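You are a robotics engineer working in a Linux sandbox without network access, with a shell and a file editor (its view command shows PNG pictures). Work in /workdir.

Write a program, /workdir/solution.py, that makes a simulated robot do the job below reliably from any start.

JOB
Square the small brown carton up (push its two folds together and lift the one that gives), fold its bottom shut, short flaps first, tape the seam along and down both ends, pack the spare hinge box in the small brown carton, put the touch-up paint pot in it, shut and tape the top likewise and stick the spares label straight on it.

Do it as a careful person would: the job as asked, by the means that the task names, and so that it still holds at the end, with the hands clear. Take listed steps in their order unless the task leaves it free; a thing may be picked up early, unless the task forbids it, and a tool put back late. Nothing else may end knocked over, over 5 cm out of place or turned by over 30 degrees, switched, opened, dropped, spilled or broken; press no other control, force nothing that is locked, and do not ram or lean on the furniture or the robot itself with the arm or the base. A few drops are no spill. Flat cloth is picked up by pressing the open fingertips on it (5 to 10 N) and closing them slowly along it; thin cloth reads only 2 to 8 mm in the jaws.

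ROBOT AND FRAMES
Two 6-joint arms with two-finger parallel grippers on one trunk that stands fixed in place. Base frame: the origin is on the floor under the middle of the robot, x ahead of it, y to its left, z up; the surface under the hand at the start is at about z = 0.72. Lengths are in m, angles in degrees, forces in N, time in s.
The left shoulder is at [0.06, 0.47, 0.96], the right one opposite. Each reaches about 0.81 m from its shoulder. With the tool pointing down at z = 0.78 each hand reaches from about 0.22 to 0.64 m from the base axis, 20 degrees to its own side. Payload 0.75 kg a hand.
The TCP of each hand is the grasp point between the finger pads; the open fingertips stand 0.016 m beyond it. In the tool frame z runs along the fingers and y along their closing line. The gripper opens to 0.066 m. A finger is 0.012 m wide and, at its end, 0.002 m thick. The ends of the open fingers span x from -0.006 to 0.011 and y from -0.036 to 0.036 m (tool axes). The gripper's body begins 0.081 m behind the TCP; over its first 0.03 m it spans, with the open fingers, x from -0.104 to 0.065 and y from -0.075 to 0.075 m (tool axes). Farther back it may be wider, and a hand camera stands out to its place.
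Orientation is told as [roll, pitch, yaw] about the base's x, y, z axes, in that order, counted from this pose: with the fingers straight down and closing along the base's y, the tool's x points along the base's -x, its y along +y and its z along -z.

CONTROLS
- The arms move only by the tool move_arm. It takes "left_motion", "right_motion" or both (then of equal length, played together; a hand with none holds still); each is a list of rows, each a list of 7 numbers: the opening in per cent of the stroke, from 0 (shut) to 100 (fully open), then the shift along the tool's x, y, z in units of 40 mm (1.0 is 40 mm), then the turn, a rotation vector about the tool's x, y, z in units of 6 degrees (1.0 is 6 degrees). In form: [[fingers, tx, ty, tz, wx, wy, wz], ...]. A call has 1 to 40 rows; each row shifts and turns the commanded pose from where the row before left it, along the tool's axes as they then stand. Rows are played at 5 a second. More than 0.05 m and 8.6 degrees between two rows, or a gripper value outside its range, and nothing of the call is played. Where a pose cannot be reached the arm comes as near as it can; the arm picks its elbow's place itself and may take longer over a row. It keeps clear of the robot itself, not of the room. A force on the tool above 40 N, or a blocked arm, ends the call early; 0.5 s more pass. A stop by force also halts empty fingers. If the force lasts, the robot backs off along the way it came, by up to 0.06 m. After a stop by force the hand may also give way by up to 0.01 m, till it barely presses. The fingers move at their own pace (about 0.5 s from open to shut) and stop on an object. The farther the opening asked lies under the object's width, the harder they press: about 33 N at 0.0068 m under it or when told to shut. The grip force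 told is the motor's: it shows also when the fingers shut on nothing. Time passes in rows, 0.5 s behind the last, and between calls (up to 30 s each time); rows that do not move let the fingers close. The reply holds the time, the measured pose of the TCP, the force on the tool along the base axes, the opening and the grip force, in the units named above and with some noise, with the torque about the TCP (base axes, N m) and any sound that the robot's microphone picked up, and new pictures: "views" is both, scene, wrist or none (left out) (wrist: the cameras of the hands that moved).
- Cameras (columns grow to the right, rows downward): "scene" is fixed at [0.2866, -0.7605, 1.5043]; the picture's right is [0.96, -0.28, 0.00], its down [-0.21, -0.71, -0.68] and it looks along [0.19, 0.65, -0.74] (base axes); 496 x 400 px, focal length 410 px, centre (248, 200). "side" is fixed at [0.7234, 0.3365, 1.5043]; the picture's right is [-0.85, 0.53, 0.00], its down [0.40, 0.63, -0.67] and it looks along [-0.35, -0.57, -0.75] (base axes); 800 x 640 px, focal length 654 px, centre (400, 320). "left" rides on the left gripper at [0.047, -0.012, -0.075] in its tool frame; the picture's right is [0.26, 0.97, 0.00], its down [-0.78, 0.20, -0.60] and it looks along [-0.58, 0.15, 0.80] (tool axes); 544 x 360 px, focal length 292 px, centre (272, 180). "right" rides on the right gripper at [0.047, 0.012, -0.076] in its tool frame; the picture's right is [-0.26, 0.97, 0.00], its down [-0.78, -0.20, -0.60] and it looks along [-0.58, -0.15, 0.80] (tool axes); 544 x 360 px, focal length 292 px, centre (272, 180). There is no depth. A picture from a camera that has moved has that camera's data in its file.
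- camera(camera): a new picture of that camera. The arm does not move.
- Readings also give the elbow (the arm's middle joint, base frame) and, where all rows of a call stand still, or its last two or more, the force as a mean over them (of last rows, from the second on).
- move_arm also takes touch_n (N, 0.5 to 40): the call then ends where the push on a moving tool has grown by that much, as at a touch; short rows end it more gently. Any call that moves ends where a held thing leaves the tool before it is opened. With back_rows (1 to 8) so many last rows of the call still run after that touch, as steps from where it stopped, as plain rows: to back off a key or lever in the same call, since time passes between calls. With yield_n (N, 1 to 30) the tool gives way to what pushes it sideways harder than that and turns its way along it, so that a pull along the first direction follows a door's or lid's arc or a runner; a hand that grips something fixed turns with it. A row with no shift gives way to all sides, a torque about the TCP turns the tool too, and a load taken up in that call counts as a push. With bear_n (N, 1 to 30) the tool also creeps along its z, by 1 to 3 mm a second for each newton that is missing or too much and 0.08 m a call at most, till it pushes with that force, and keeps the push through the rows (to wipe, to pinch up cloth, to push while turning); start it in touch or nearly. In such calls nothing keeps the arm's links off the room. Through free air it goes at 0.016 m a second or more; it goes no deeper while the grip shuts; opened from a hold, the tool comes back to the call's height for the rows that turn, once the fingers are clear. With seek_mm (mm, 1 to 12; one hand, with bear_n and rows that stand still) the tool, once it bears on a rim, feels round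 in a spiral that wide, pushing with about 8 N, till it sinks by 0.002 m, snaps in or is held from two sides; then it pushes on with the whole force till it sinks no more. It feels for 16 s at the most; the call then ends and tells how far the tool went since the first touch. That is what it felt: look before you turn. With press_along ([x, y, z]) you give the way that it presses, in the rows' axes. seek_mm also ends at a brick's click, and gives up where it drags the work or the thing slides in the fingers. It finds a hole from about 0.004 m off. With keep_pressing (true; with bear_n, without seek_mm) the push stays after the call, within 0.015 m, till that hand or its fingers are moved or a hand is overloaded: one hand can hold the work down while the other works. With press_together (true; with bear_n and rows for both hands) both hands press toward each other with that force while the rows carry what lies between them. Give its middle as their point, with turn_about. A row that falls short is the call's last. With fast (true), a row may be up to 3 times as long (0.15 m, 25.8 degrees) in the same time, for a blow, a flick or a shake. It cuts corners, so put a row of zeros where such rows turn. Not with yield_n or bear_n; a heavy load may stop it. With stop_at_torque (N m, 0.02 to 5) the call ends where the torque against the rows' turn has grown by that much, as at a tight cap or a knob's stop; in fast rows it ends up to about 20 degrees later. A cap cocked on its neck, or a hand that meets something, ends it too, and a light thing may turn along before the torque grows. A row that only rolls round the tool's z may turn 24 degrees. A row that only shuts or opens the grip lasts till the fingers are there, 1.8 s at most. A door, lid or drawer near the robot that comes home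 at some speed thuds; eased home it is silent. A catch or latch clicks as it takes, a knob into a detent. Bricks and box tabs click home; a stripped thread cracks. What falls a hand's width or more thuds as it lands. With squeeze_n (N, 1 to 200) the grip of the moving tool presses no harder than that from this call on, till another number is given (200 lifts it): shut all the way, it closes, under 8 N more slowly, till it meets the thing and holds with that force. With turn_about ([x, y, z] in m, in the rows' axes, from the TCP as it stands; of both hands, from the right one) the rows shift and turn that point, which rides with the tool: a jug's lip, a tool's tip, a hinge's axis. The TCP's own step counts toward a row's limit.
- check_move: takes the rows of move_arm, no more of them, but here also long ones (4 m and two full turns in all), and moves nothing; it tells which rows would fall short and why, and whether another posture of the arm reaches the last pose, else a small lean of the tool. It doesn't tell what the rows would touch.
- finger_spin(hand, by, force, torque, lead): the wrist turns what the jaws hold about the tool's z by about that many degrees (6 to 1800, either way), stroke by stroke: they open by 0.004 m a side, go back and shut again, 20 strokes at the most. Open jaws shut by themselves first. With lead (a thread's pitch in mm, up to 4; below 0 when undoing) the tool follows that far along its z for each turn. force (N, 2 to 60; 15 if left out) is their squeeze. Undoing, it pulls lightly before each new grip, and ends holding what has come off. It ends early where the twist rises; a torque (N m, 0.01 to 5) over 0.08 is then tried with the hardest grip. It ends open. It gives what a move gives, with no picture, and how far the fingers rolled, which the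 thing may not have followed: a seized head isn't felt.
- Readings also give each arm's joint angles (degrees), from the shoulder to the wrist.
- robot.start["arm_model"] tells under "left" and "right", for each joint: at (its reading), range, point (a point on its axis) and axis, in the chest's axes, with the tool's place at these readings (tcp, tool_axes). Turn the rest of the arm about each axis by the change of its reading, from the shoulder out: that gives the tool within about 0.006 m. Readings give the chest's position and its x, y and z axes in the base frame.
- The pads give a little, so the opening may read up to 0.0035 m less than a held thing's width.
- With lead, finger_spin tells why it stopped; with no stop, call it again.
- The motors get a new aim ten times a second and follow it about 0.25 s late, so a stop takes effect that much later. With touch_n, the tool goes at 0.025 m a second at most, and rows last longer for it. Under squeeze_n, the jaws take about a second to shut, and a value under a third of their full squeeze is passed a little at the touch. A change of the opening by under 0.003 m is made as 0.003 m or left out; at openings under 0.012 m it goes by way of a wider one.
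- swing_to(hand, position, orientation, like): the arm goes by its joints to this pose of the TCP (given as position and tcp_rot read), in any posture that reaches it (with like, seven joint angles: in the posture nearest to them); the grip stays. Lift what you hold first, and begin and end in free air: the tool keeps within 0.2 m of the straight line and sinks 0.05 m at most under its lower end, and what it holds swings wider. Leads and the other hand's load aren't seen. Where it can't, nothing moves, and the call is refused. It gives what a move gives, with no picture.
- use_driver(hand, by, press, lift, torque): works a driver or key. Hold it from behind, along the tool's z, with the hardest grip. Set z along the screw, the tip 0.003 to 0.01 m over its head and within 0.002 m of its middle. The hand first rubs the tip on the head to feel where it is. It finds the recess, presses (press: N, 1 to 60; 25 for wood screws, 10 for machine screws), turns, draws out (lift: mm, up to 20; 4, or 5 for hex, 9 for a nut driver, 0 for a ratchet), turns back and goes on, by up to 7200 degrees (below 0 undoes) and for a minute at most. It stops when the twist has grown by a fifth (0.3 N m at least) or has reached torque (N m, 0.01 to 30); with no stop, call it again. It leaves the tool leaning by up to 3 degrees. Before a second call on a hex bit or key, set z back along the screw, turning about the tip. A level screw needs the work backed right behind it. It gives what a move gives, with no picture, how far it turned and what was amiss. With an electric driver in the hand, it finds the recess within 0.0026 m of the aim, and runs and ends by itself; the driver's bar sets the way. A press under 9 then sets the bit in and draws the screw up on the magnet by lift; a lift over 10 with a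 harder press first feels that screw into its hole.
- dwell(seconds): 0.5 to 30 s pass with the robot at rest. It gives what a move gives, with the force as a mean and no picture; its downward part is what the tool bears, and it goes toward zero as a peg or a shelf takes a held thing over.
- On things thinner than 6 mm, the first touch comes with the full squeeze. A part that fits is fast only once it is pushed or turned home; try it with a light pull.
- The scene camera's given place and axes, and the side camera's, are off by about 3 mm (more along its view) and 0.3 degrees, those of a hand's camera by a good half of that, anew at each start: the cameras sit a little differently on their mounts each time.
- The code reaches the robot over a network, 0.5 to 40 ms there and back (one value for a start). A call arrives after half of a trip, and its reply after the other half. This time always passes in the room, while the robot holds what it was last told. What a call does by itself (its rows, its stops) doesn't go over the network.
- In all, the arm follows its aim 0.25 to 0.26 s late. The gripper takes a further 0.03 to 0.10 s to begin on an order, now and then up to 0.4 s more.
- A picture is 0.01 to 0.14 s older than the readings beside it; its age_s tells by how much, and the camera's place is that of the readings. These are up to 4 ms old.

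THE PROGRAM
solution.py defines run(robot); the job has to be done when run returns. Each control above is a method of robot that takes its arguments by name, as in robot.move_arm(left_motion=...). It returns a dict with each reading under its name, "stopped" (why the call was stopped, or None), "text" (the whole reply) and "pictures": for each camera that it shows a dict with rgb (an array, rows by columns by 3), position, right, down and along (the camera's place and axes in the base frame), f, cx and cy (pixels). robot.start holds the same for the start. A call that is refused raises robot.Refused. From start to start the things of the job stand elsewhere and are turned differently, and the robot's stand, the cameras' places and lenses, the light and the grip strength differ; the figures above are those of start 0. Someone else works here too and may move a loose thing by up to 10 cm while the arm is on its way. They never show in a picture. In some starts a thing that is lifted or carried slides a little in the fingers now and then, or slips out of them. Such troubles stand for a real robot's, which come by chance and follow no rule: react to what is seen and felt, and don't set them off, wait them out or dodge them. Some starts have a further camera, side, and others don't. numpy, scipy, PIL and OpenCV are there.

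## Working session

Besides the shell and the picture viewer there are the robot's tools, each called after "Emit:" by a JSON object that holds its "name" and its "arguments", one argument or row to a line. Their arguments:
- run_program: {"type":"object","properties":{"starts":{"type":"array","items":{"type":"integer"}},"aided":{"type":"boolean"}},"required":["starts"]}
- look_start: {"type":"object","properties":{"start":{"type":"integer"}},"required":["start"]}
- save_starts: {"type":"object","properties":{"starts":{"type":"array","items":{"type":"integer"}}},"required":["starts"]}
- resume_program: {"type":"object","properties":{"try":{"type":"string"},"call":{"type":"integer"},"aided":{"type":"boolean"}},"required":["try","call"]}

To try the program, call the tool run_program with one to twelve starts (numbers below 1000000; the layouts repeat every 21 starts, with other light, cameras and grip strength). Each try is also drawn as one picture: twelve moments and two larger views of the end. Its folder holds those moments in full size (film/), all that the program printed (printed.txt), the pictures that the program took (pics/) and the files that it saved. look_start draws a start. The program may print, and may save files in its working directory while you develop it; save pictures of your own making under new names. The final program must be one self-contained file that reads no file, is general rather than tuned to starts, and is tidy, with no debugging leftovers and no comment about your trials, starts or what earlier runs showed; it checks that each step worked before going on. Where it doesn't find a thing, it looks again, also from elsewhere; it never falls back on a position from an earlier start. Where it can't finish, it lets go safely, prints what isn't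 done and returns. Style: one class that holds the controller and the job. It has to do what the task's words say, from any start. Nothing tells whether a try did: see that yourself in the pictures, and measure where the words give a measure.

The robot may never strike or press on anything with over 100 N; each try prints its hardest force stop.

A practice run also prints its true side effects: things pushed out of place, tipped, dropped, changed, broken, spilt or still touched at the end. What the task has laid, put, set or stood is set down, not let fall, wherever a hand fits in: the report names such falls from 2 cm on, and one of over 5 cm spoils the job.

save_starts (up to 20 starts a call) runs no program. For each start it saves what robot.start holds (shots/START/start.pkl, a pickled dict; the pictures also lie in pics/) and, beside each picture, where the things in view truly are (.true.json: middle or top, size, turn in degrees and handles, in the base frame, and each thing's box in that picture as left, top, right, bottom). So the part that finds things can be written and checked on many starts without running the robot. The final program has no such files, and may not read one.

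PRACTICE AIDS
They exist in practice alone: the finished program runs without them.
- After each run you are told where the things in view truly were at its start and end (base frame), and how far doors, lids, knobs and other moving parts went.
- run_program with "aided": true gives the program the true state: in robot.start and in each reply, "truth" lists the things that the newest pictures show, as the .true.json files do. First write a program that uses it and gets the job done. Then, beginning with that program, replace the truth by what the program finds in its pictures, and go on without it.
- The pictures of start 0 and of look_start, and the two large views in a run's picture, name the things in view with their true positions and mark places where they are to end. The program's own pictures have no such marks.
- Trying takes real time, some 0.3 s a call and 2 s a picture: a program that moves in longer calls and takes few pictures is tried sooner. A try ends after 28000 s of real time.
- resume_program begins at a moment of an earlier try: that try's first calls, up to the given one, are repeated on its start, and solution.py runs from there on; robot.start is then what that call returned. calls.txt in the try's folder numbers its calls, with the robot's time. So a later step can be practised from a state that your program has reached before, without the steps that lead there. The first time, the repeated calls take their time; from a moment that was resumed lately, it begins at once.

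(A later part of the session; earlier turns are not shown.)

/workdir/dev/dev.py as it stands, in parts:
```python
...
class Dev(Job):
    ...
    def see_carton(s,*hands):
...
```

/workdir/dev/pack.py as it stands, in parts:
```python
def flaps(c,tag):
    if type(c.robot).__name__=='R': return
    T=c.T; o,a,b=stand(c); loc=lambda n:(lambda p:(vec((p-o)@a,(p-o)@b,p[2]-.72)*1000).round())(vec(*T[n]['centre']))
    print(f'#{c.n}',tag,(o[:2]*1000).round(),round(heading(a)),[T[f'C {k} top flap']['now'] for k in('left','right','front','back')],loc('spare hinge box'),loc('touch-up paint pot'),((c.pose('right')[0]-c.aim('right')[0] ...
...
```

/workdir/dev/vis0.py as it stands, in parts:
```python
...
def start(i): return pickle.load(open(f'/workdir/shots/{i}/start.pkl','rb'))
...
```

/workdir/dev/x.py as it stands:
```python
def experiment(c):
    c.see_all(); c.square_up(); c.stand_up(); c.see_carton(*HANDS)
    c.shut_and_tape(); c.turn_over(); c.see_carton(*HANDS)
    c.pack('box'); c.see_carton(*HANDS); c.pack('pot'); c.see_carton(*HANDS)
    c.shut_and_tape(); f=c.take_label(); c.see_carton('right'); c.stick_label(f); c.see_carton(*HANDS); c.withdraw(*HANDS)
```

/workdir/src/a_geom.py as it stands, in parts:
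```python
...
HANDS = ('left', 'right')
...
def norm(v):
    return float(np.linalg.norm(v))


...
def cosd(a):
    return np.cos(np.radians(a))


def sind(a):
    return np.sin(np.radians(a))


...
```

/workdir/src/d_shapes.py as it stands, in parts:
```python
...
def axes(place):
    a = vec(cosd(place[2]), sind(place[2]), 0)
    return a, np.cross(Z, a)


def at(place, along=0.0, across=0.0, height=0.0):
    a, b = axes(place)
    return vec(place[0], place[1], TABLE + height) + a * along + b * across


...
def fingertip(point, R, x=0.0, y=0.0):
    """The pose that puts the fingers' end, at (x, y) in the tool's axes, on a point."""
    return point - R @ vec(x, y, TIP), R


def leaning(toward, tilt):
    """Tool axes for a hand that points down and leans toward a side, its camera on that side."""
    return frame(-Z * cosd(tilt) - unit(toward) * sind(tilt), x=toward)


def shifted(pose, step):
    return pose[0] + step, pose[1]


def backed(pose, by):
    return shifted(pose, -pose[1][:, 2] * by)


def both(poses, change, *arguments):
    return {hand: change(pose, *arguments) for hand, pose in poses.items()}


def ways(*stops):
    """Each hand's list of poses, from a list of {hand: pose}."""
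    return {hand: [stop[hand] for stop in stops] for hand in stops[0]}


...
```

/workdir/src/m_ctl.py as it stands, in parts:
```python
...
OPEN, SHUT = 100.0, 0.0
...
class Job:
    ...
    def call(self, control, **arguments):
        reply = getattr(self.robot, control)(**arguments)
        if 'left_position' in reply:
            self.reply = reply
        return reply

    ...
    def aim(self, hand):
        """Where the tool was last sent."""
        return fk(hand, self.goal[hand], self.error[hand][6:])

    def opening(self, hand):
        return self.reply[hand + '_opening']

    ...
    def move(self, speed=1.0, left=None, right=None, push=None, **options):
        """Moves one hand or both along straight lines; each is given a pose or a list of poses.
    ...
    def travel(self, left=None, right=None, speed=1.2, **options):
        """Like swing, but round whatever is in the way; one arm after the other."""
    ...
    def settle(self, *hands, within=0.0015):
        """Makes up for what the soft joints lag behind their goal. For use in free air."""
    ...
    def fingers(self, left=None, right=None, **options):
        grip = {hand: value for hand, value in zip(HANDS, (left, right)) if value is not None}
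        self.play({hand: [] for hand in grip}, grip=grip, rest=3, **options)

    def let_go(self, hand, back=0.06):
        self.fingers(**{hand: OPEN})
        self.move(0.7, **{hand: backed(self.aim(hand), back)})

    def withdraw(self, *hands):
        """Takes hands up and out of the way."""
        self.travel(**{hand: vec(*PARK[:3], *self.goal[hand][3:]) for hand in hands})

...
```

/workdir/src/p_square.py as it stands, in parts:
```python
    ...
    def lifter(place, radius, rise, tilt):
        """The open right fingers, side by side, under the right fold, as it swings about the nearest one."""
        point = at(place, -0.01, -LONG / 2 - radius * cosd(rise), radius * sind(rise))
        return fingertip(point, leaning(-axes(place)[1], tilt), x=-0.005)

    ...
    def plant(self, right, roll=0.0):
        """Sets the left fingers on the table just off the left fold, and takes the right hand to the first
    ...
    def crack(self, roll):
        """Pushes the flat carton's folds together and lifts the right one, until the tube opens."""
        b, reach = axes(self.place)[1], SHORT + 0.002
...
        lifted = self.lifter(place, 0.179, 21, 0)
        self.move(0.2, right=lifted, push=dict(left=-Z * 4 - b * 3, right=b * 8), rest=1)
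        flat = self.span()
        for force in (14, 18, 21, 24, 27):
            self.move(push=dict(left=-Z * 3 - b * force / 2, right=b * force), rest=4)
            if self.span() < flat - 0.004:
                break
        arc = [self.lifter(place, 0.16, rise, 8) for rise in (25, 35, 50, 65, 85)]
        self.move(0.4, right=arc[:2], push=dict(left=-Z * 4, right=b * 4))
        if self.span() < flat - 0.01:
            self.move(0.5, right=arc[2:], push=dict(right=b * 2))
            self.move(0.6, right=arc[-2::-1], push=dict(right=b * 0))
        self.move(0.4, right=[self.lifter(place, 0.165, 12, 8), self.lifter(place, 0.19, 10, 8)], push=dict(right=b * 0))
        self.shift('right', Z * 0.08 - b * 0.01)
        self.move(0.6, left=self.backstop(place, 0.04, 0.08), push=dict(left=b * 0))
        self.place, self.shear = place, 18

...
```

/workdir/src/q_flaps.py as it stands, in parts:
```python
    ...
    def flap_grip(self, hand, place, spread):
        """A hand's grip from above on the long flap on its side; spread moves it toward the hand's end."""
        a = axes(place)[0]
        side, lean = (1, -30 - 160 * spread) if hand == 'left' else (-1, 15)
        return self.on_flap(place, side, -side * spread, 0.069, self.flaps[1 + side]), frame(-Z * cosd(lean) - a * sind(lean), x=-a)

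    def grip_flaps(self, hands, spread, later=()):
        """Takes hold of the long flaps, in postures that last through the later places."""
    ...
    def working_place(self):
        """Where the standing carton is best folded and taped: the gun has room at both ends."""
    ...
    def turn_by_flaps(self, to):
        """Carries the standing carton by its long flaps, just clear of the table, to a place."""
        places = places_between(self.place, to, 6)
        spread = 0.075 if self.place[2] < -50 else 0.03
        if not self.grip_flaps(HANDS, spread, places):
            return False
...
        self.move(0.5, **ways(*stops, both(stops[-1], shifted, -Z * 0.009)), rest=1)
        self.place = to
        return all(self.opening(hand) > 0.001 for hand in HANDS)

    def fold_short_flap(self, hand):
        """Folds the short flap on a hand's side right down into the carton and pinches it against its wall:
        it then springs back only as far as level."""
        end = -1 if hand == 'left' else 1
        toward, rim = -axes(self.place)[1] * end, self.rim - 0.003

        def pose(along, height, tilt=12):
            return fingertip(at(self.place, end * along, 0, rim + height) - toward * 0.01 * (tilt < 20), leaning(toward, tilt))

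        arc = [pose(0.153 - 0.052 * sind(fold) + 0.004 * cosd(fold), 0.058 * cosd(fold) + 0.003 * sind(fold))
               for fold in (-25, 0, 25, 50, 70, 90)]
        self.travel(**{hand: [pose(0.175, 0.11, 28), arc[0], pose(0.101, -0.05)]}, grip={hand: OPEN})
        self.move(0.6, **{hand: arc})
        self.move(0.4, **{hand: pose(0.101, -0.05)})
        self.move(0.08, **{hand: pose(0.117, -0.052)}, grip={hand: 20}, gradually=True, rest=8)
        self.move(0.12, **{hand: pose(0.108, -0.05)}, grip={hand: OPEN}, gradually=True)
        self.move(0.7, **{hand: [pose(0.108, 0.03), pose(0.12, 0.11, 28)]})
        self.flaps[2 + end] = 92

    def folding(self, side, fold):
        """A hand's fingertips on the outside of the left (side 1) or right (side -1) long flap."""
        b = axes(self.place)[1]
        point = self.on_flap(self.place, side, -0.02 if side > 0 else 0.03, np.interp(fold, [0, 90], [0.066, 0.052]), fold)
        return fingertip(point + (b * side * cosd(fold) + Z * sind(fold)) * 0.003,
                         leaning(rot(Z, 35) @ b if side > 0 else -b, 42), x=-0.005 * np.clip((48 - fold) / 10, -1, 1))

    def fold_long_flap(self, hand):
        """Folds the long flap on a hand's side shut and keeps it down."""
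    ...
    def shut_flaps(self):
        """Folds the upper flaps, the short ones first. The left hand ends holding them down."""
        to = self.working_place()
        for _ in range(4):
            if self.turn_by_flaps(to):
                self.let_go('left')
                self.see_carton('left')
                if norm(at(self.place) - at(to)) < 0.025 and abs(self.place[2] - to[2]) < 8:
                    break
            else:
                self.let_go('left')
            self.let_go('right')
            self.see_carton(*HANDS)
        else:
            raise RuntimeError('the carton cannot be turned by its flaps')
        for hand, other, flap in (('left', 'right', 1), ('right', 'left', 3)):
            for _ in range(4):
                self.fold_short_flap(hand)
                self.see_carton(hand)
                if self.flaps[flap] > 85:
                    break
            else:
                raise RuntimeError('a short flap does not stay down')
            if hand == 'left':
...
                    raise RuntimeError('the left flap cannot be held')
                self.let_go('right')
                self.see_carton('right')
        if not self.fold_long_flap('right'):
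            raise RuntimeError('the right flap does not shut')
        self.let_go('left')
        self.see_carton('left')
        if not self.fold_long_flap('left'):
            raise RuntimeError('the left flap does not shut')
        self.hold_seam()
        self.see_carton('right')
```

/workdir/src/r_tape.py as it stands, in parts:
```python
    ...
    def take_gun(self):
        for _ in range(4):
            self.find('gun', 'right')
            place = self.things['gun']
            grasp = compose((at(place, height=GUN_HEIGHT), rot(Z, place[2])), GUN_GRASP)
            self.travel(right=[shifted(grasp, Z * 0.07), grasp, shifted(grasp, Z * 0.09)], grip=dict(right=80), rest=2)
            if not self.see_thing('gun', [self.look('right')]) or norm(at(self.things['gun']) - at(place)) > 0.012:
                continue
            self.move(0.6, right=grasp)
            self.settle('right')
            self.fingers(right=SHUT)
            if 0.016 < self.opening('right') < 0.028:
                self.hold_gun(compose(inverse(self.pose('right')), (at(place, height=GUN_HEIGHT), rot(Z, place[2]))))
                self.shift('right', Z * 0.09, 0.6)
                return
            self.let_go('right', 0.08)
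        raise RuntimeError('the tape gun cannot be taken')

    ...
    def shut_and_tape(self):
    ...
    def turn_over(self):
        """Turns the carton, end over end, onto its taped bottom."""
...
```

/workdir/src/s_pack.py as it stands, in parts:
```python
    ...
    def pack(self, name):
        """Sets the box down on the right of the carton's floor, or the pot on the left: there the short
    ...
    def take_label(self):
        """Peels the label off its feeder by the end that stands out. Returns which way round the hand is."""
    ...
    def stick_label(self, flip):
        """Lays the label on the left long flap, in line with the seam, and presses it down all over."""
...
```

Emit:
{"name": "run_program", "arguments": {
  "starts": [0],
  "aided": true
}}

```text
start 0: the program ran to its end; ended at 379 s after 208 calls; force stops 2, the hardest at 40 N; side effects: spares carton front bottom is still touched; spares carton left bottom is still touched; picture: runs/068_start0/film.png
truly, at the start (base frame, m): small brown carton middle [0.407, -0.115, 0.722], turned -96.0 degrees; spare hinge box middle [0.418, -0.448, 0.741], turned 14.0 degrees; small brown carton inside top [0.363, -0.11, 0.808], turned -96.0 degrees; touch-up paint pot middle [0.558, -0.436, 0.748], turned -112.0 degrees; spares label middle [0.467, 0.099, 0.795], turned -81.0 degrees; small brown carton left bottom flap middle [0.322, -0.07, 0.729], turned to 0.0 degrees (shut 90.0, open 0.0); small brown carton front bottom flap middle [0.314, -0.105, 0.722], turned to 0.0 degrees (shut 90.0, open 0.0); small brown carton left wall middle [0.411, -0.08, 0.729], turned to 2.0 degrees (shut 90.0, open 0.0); small brown carton back wall middle [0.389, -0.284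, 0.732], turned to 178.0 degrees (shut 90.0, open 0.0); small brown carton right wall middle [0.385, -0.319, 0.725], turned to 2.0 degrees (shut 90.0, open 0.0); small brown carton back bottom flap middle [0.296, -0.274, 0.732], turned to 0.0 degrees (shut 90.0, open 0.0); small brown carton right bottom flap middle [0.296, -0.309, 0.725], turned to -0.0 degrees (shut 90.0, open 0.0); label feeder middle [0.493, 0.104, 0.757], turned -81.0 degrees; small brown carton back top flap middle [0.482, -0.294, 0.732], turned to 0.0 degrees (shut 90.0, open 0.0); small brown carton left top flap middle [0.5, -0.089, 0.729], turned to 0.0 degrees (shut 90.0, open 0.0); small brown carton front top flap middle [0.501, -0.125, 0.722], turned to 0.0 degrees (shut 90.0, open 0.0)
truly, at the end (base frame, m): small brown carton middle [0.317, -0.186, 0.856], turned -24.0 degrees; spare hinge box middle [0.418, -0.448, 0.741], turned 14.0 degrees; small brown carton inside top [0.353, -0.107, 0.901], turned -24.0 degrees; touch-up paint pot middle [0.558, -0.436, 0.748], turned -112.0 degrees; spares label middle [0.467, 0.099, 0.795], turned -81.0 degrees; small brown carton left wall middle [0.294, -0.13, 0.857], turned to 26.1 degrees (shut 90.0, open 0.0); small brown carton front bottom flap middle [0.317, -0.186, 0.95], turned to -0.2 degrees (shut 90.0, open 0.0); small brown carton left bottom flap middle [0.293, -0.132, 0.946], turned to 1.5 degrees (shut 90.0, open 0.0); small brown carton back bottom flap middle [0.489, -0.177, 0.95], turned to -0.3 degrees (shut 90.0, open 0.0); small brown carton left top flap middle [0.294, -0.13, 0.767], turned to 0.5 degrees (shut 90.0, open 0.0); small brown carton right bottom flap middle [0.513, -0.232, 0.946], turned to 0.0 degrees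 (shut 90.0, open 0.0); small brown carton front top flap middle [0.318, -0.185, 0.763], turned to 0.4 degrees (shut 90.0, open 0.0); small brown carton back wall middle [0.489, -0.177, 0.857], turned to 153.9 degrees (shut 90.0, open 0.0); small brown carton right wall middle [0.513, -0.232, 0.856], turned to 26.1 degrees (shut 90.0, open 0.0); small brown carton back top flap middle [0.489, -0.176, 0.763], turned to -0.3 degrees (shut 90.0, open 0.0); small brown carton right top flap middle [0.513, -0.232, 0.767], turned to -0.0 degrees (shut 90.0, open 0.0)
truly, parts that move: small brown carton left bottom flap turns from 90 (shut) to 0 (open) degrees: 0 at the start, -2.3 to 3 on the way, 1.5 at the end; small brown carton front bottom flap turns from 90 (shut) to 0 (open) degrees: 0 at the start, -0.6 to 0.6 on the way, -0.2 at the end; small brown carton left wall turns from 90 (shut) to 0 (open) degrees: 2 at the start, 2 to 135 on the way, 26.1 at the end; small brown carton back wall turns from 90 (shut) to 0 (open) degrees: 178 at the start, 45 to 178 on the way, 153.9 at the end; small brown carton right wall turns from 90 (shut) to 0 (open) degrees: 2 at the start, 2 to 135 on the way, 26.1 at the end; small brown carton back bottom flap turns from 90 (shut) to 0 (open) degrees: 0 at the start, -0.3 to 1.6 on the way, -0.3 at the end; small brown carton right bottom flap turns from 90 (shut) to 0 (open) degrees: -0 at the start, -0 to -0 on the way, 0 at the end; small brown carton back top flap turns from 90 (shut) to 0 (open) degrees: 0 at the start, -1.2 to 0.4 on the way, -0.3 at the end
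cal 3890 [-0.3 -0.5 -0.2  1.  -0.3 -0.2] [-0.8 -0.1 -0.3  2.3 -0.2  1.5]
#36 square_up:990 [337 -89 0] off [2 1 0] 2 
#44 STOP crack:931 stopped in row 6 (right hand): the force on the tool passed its limit at 40 N (the reading
#57 square_up:990 [337 -90 1] off [0 -10 1] 2 
#65 STOP crack:931 stopped in row 6 (right hand): the force on the tool passed its limit at 40 N (the reading
#78 square_up:990 [336 -92 1] off [-1 -10 0] 2 
#101 square_up:990 [338 -85 0] off [2 -1 -1] 14 
#123 square_up:990 [325 -195 -2] off [-13 -13 -2] 91 
#134 stand_up:1079 [333 -100 0] off [-2 0 0] 82 
#156 experiment:1550 [342 -98 -92] off [-7 2 -2] 93 [0 0 0 0]
#170 shut_flaps:1181 [350 -102 -25] off [-2 3 1] 92 [0 0 0 0]
#181 shut_flaps:1193 [374 -119 -25] off [25 -17 0] 72 [0 1 0 0]
#192 shut_flaps:1193 [379 -126 -23] off [5 -6 1] 67 [0 1 0 0]
#203 shut_flaps:1193 [383 -129 -24] off [4 -4 -1] 64 [0 1 0 0]
ERROR ['experiment:1551', 'shut_and_tape:1309', 'shut_flaps:1192', 'fold_short_flap:1144', 'move:632', 'by_lines:569', 'solve:520'] RuntimeError('the left hand cannot reach [ 0.282 -0.091  0.949] None')
```

```bash
cd /workdir && sed -n '/^#4[2-5] \|^#6[3-6] \|^#8[4-9] \|^#9[0-2] \|^#16[0-5] \|^#17[1-7] /p' runs/068_start0/trace.txt | cut -c1-130
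```

```text
#42 plant:918 C[337 -89 722] -90 t0 w2 L[3 -2 2][-2 4 3]  
#43 plant:919 C[337 -89 722] -90 t0 w2 L[3 0 0][-8 9 12] R[0 0 2][-6 -3 11] 
#44 crack:931 C[337 -88 722] -90 t0 w2  R[6 -8 3][-1 3 2] 
#45 crack:933 C[337 -88 722] -90 t0 w2 L[-3 -2 0][1 0 0] R[4 7 5][0 0 -5] 
#63 plant:918 C[337 -90 722] -89 t0 w2 L[0 -1 -1][-4 5 3]  
#64 plant:919 C[337 -90 722] -89 t0 w2 L[0 0 1][-8 15 22] R[2 0 2][-10 -4 15] 
#65 crack:931 C[337 -90 722] -89 t0 w2  R[4 -15 3][-2 0 6] 
#66 crack:933 C[337 -90 722] -89 t0 w2 L[-3 -2 0][2 0 1] R[3 10 3][1 -1 -6] 
#84 plant:918 C[336 -92 722] -89 t0 w2 L[0 1 -1][0 3 4] R[0 0 0][-3 -1 -1] 
#85 plant:919 C[336 -92 722] -89 t0 w2 L[0 1 1][-7 14 16] R[3 -1 2][-6 -1 11] 
#86 crack:931 C[336 -92 722] -89 t0 w2  R[9 -12 3][-8 -14 17] 
#87 crack:933 C[337 -84 739] -90 t8 w2 L[1 -1 1][-4 9 10] R[4 2 2][0 -5 -7] 
#88 crack:936 C[338 -84 740] -90 t9 w2 L[2 -1 1][-2 14 7] R[6 2 4][-1 -12 -3] 
#89 crack:936 C[339 -83 740] -89 t9 w2 L[2 -1 1][-3 16 5] R[7 2 4][0 -16 -1] 
#90 crack:936 C[338 -86 722] -89 t0 w24 L[2 -1 1][-3 14 4] R[6 10 6][1 -13 0] 
#91 crack:940 C[339 -85 722] -90 t0 w34 L[4 1 1][0 6 10] R[8 -9 4][-1 -9 -3] 
#92 crack:942 C[340 -86 723] -89 t1 w87  R[8 -1 7][-2 -6 12] 
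#160 grip_flaps:1103 C[256 -99 856] -92 t90 w93 L[2 0 3][-3 2 2] R[-1 1 0][-4 -5 -3] [342 -98 -92][0 0 0 0]
#161 grip_flaps:1103 C[256 -99 856] -92 t90 w93 L[1 0 -1][0 -1 3]  [342 -98 -92][0 0 0 0]
#162 grip_flaps:1104 C[255 -98 857] -92 t90 w92 L[-1 -1 -2][3 -2 6] R[-1 2 1][-3 -3 0] [342 -98 -92][0 1 2 0]
#163 turn_by_flaps:1124 C[315 -183 856] -25 t90 w92 L[-1 3 -1][0 2 5] R[0 1 2][3 2 12] [350 -103 -25][0 1 0 0]
#164 shut_flaps:1180 C[316 -183 856] -25 t90 w92 L[-1 2 -1][1 -5 2]  [350 -103 -25][0 1 0 0]
#165 shut_flaps:1180 C[316 -182 856] -25 t90 w92 L[-3 1 -3][3 -9 0]  [350 -102 -25][0 0 0 0]
#171 fold_short_flap:1139 C[316 -182 856] -25 t90 w92 L[0 0 -1][4 -12 2]  [351 -103 -25][0 0 0 0]
#172 fold_short_flap:1140 C[317 -184 856] -25 t90 w42 L[-1 1 4][1 0 4]  [399 -156 -25][-1 3 0 0]
#173 fold_short_flap:1141 C[317 -184 856] -25 t90 w40 L[1 1 4][1 -2 5]  [399 -160 -25][0 2 0 0]
#174 fold_short_flap:1142 C[317 -184 856] -25 t90 w44 L[9 3 5][7 -11 2]  [397 -154 -25][0 -2 0 0]
#175 fold_short_flap:1143 C[317 -184 856] -25 t90 w43 L[2 2 4][-5 13 1]  [398 -156 -25][0 2 0 0]
#176 fold_short_flap:1144 C[317 -184 856] -25 t89 w72 L[0 1 -3][7 -13 2]  [374 -119 -25][0 2 0 0]
#177 shut_flaps:1193 C[317 -184 856] -25 t90 w72 L[2 3 2][1 -1 -4]  [374 -119 -25][0 1 0 0]
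```

```bash
cd /workdir
python3 - <<'E'
s=open('/workdir/src/q_flaps.py').read()
a=s.index("    def fold_short_flap(self"); b=s.index("    def folding(self")
s=s[:a]+'''    def astride(self, hand, along, height, tilt=12):
        """A hand's fingers one behind the other over the carton's end on its side, from the short flap's hinge."""
        end = -1 if hand == 'left' else 1
        point = at(self.place, end * along, end * 0.01 * (tilt < 20), self.rim - 0.003 + height)
        return fingertip(point, leaning(-axes(self.place)[1] * end, tilt))

    def fold_short_flaps(self):
        """Folds each short flap right down into the carton and pinches it against its wall: it then springs
        back only as far as level. The other hand holds the opposite end meanwhile."""
        def poses(hand):
            arc = [(0.153 - 0.052 * sind(fold) + 0.004 * cosd(fold), 0.058 * cosd(fold) + 0.003 * sind(fold))
                   for fold in (-25, 0, 25, 50, 70, 90)]
            return [self.astride(hand, *stop) for stop in [(0.175, 0.11, 28)] + arc + [(0.101, -0.05)]]

        over, on = self.astride('right', 0.122, 0.11), self.astride('right', 0.122, 0.025)
        self.travel(left=poses('left'), right=[over, on] + poses('right'), grip=dict(left=OPEN, right=OPEN))
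        if self.flaps[3] < 15:
            self.move(0.7, right=on)
            self.fingers(right=SHUT)
        for hand in HANDS:
            if hand == 'right':
                self.fingers(right=OPEN)
                self.move(0.8, right=[over, poses(hand)[0]])
            self.move(0.6, **{hand: poses(hand)[1:-1]})
            self.move(0.4, **{hand: poses(hand)[-1]})
            self.move(0.08, **{hand: self.astride(hand, 0.117, -0.052)}, grip={hand: 20}, gradually=True, rest=3)
        self.call('dwell', seconds=3)
        self.move(0.12, **{hand: self.astride(hand, 0.108, -0.05) for hand in HANDS}, grip=dict(left=OPEN, right=OPEN),
                  gradually=True)
        self.move(0.7, **{hand: [self.astride(hand, 0.108, 0.03), self.astride(hand, 0.12, 0.11, 28)] for hand in HANDS})
        self.flaps[1::2] = 92

'''+s[b:]
a=s.index("        to = self.working_place()"); b=s.index("        if not self.fold_long_flap('right')")
s=s[:a]+'''        to = self.working_place()
        for _ in range(5):
            if norm(at(self.place) - at(to)) < 0.02 and abs(self.place[2] - to[2]) < 6:
                break
            self.turn_by_flaps(to)
            self.see_carton(*HANDS)
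        else:
            raise RuntimeError('the carton cannot be turned by its flaps')
        for _ in range(4):
            self.fold_short_flaps()
            self.see_carton(*HANDS)
            if min(self.flaps[1::2]) > 85:
                break
        else:
            raise RuntimeError('the short flaps do not stay down')
        if not self.grip_flaps(['left'], 0.02):
            raise RuntimeError('the left flap cannot be held')
'''+s[b:]
s=s.replace('''        if not self.grip_flaps(HANDS, spread, places):
            return False
        stops = [{hand: shifted(self.flap_grip(hand, place, spread), Z * 0.008) for hand in HANDS} for place in places]
        self.move(0.5, **ways(*stops, both(stops[-1], shifted, -Z * 0.009)), rest=1)
        self.place = to
        return all(self.opening(hand) > 0.001 for hand in HANDS)
''','''        if self.grip_flaps(HANDS, spread, places):
            stops = [{hand: shifted(self.flap_grip(hand, place, spread), Z * 0.008) for hand in HANDS} for place in places]
            self.move(0.5, **ways(*stops, both(stops[-1], shifted, -Z * 0.009)), rest=1)
            self.place = to
        self.let_go(*HANDS)
''')
open('/workdir/src/q_flaps.py','w').write(s)
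s=open('/workdir/src/m_ctl.py').read()
s=s.replace('''    def let_go(self, hand, back=0.06):
        self.fingers(**{hand: OPEN})
        self.move(0.7, **{hand: backed(self.aim(hand), back)})''','''    def let_go(self, *hands):
        self.fingers(**{hand: OPEN for hand in hands})
        self.move(0.7, **{hand: backed(self.aim(hand), 0.06) for hand in hands})''')
open('/workdir/src/m_ctl.py','w').write(s)
s=open('/workdir/src/r_tape.py').read()
s=s.replace("self.let_go('right', 0.08)","self.let_go('right')")
open('/workdir/src/r_tape.py','w').write(s)
s=open('/workdir/src/p_square.py').read()
s=s.replace('''        place = self.plant([self.lifter(self.place, reach + 0.012, 0.8, 8), self.lifter(self.place, 0.158, 85, 8)], roll)
        self.move(0.2, right=self.lifter(place, reach, 0.6, 8), push=dict(right=b * 5), rest=3)
''','''        start = self.lifter(self.place, reach + 0.012, 0, 8)
        place = self.plant([start, self.lifter(self.place, 0.158, 85, 8)], roll)
        # The right fingers must pass just above the table: they feel for it first.
        self.move(push=dict(right=-Z * 4), rest=3)
        level = Z * (self.pose('right')[0][2] - start[0][2] + 0.004)
        self.move(0.3, right=[shifted(start, level + Z * 0.008), shifted(start, level)], push=dict(right=b * 0), rest=1)
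        self.settle('right', within=0.001)
        self.move(0.2, right=shifted(self.lifter(place, reach, 0, 8), level), push=dict(right=b * 5), rest=3)
''')
open('/workdir/src/p_square.py','w').write(s)
E
cat > dev/x2.py <<'E'
def experiment(c):
    c.let_go('right'); c.see_carton(*HANDS)
    c.shut_and_tape(); c.turn_over(); c.see_carton(*HANDS)
    c.pack('box'); c.see_carton(*HANDS); c.pack('pot'); c.see_carton(*HANDS)
    c.shut_and_tape(); f=c.take_label(); c.see_carton('right'); c.stick_label(f); c.see_carton(*HANDS); c.withdraw(*HANDS)
E
./mk.py dev/x.py; for i in 0 7; do echo "== $i" $(./dry.py $i | grep -v room | awk '!s[$0]++' | cut -c1-300); done; ./mk.py dev/x2.py @068:170
```

```text
== 0
== 7
/workdir/runs/068_start0
```

Emit:
{"name": "resume_program", "arguments": {
  "try": "068_start0",
  "call": 170,
  "aided": true
}}

```text
start 0: the program ran to its end; ended at 541 s after 133 calls; force stops 2, the hardest at 40 N; side effects: none; picture: runs/069_start0/film.png
truly, at the start (base frame, m): small brown carton middle [0.407, -0.115, 0.722], turned -96.0 degrees; spare hinge box middle [0.418, -0.448, 0.741], turned 14.0 degrees; small brown carton inside top [0.363, -0.11, 0.808], turned -96.0 degrees; touch-up paint pot middle [0.558, -0.436, 0.748], turned -112.0 degrees; spares label middle [0.467, 0.099, 0.795], turned -81.0 degrees; small brown carton left bottom flap middle [0.322, -0.07, 0.729], turned to 0.0 degrees (shut 90.0, open 0.0); small brown carton front bottom flap middle [0.314, -0.105, 0.722], turned to 0.0 degrees (shut 90.0, open 0.0); small brown carton left wall middle [0.411, -0.08, 0.729], turned to 2.0 degrees (shut 90.0, open 0.0); small brown carton back wall middle [0.389, -0.284, 0.732], turned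 to 178.0 degrees (shut 90.0, open 0.0); small brown carton right wall middle [0.385, -0.319, 0.725], turned to 2.0 degrees (shut 90.0, open 0.0); small brown carton back bottom flap middle [0.296, -0.274, 0.732], turned to 0.0 degrees (shut 90.0, open 0.0); small brown carton right bottom flap middle [0.296, -0.309, 0.725], turned to -0.0 degrees (shut 90.0, open 0.0); label feeder middle [0.493, 0.104, 0.757], turned -81.0 degrees; small brown carton back top flap middle [0.482, -0.294, 0.732], turned to 0.0 degrees (shut 90.0, open 0.0); small brown carton left top flap middle [0.5, -0.089, 0.729], turned to 0.0 degrees (shut 90.0, open 0.0); small brown carton front top flap middle [0.501, -0.125, 0.722], turned to 0.0 degrees (shut 90.0, open 0.0)
truly, at the end (base frame, m): small brown carton middle [0.299, -0.17, 0.856], turned -4.0 degrees; spare hinge box middle [0.418, -0.448, 0.741], turned 14.0 degrees; small brown carton inside top [0.306, -0.084, 0.901], turned -4.0 degrees; touch-up paint pot middle [0.558, -0.436, 0.748], turned -112.0 degrees; spares label middle [0.467, 0.099, 0.795], turned -81.0 degrees; small brown carton front bottom flap middle [0.302, -0.141, 0.939], turned to 42.5 degrees (shut 90.0, open 0.0); small brown carton back bottom flap middle [0.316, -0.032, 0.933], turned to 53.6 degrees (shut 90.0, open 0.0); small brown carton back wall middle [0.318, 0.003, 0.856], turned to 92.0 degrees (shut 90.0, open 0.0); small brown carton left bottom flap middle [0.229, -0.079, 0.893], turned to 104.3 degrees (shut 90.0, open 0.0); small brown carton right bottom flap middle [0.388, -0.088, 0.896], turned to 99.2 degrees (shut 90.0, open 0.0); small brown carton left wall middle [0.187, -0.075, 0.856], turned to 88.0 degrees (shut 90.0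, open 0.0); small brown carton right wall middle [0.43, -0.093, 0.856], turned to 88.0 degrees (shut 90.0, open 0.0); small brown carton front top flap middle [0.3, -0.169, 0.763], turned to 1.1 degrees (shut 90.0, open 0.0); small brown carton back top flap middle [0.318, 0.003, 0.763], turned to -0.3 degrees (shut 90.0, open 0.0); small brown carton left top flap middle [0.188, -0.075, 0.767], turned to 1.0 degrees (shut 90.0, open 0.0)
truly, parts that move: small brown carton left bottom flap turns from 90 (shut) to 0 (open) degrees: 0 at the start, 0 to 171.1 on the way, 104.3 at the end; small brown carton front bottom flap turns from 90 (shut) to 0 (open) degrees: 0 at the start, -1.1 to 90.8 on the way, 42.5 at the end; small brown carton left wall turns from 90 (shut) to 0 (open) degrees: 2 at the start, 2 to 135 on the way, 88 at the end; small brown carton back wall turns from 90 (shut) to 0 (open) degrees: 178 at the start, 45 to 178 on the way, 92 at the end; small brown carton right wall turns from 90 (shut) to 0 (open) degrees: 2 at the start, 2 to 135 on the way, 88 at the end; small brown carton back bottom flap turns from 90 (shut) to 0 (open) degrees: 0 at the start, -1.4 to 91 on the way, 53.6 at the end; small brown carton right bottom flap turns from 90 (shut) to 0 (open) degrees: -0 at the start, -0 to 169 on the way, 99.2 at the end; small brown carton back top flap turns from 90 (shut) to 0 (open) degrees: 0 at the start, -3 to 7.1 on the way, -0.3 at the end
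#177 experiment:1559 [350 -102 -25] off [0 0 0] 92 [0 0 0 0]
#189 STOP fold_short_flaps:1158 stopped in row 9 (right hand): the held thing left the tool; the commanded pose is now the
#197 shut_flaps:1205 [346 -105 -23] off [-4 -3 2] 88 [-1 112 0 112]
#212 shut_flaps:1215 [369 -92 -21] off [23 12 2] 89 [91 105 1 100]
#224 shut_flaps:1219 [363 -91 -21] off [-6 2 0] 92 [90 105 91 100]
#259 STOP tape_seam:1304 stopped in row 6 (right hand): the arm was blocked; the commanded pose is now the measured
#287 shut_and_tape:1322 [310 -88 3] off [-52 3 23] 88 [42 104 54 99]
  moved gun [-1 -6 0]
#303 turn_over:1344 [308 -84 -4] off [-31 -4 0] 88 [42 104 54 99]
ERROR ['experiment:1560', 'turn_over:1348', 'pinch_and_turn:1041', 'travel:700', 'posture:540'] RuntimeError('the right hand cannot reach [ 0.299 -0.209  0.951] [(-293, array([ 17.,   6., 146., 100.,  69.,  28.])), (-1, array([  17.,    6.,  146.,  -80.,  -69., -152.]))]')
```

```bash
cd /workdir && ls && wc -l src/*.py dev/*.py
```

```text
L
b.sh
dev
dry.py
mk.py
old
pics
runs
shots
solution.py
src
start0
tmp
tools_montage.py
   165 src/a_geom.py
    90 src/b_cam.py
    42 src/c_body.py
   143 src/d_shapes.py
   348 src/m_ctl.py
    71 src/n_find.py
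   230 src/p_square.py
   130 src/q_flaps.py
   130 src/r_tape.py
   105 src/s_pack.py
    47 dev/car.py
   101 dev/dev.py
    32 dev/flip.py
     5 dev/fold.py
    48 dev/gun.py
    43 dev/label.py
    71 dev/lf.py
    22 dev/pack.py
    26 dev/sf.py
    34 dev/sq.py
    45 dev/tape.py
    22 dev/vis0.py
     5 dev/x.py
     5 dev/x2.py
  1960 total
```

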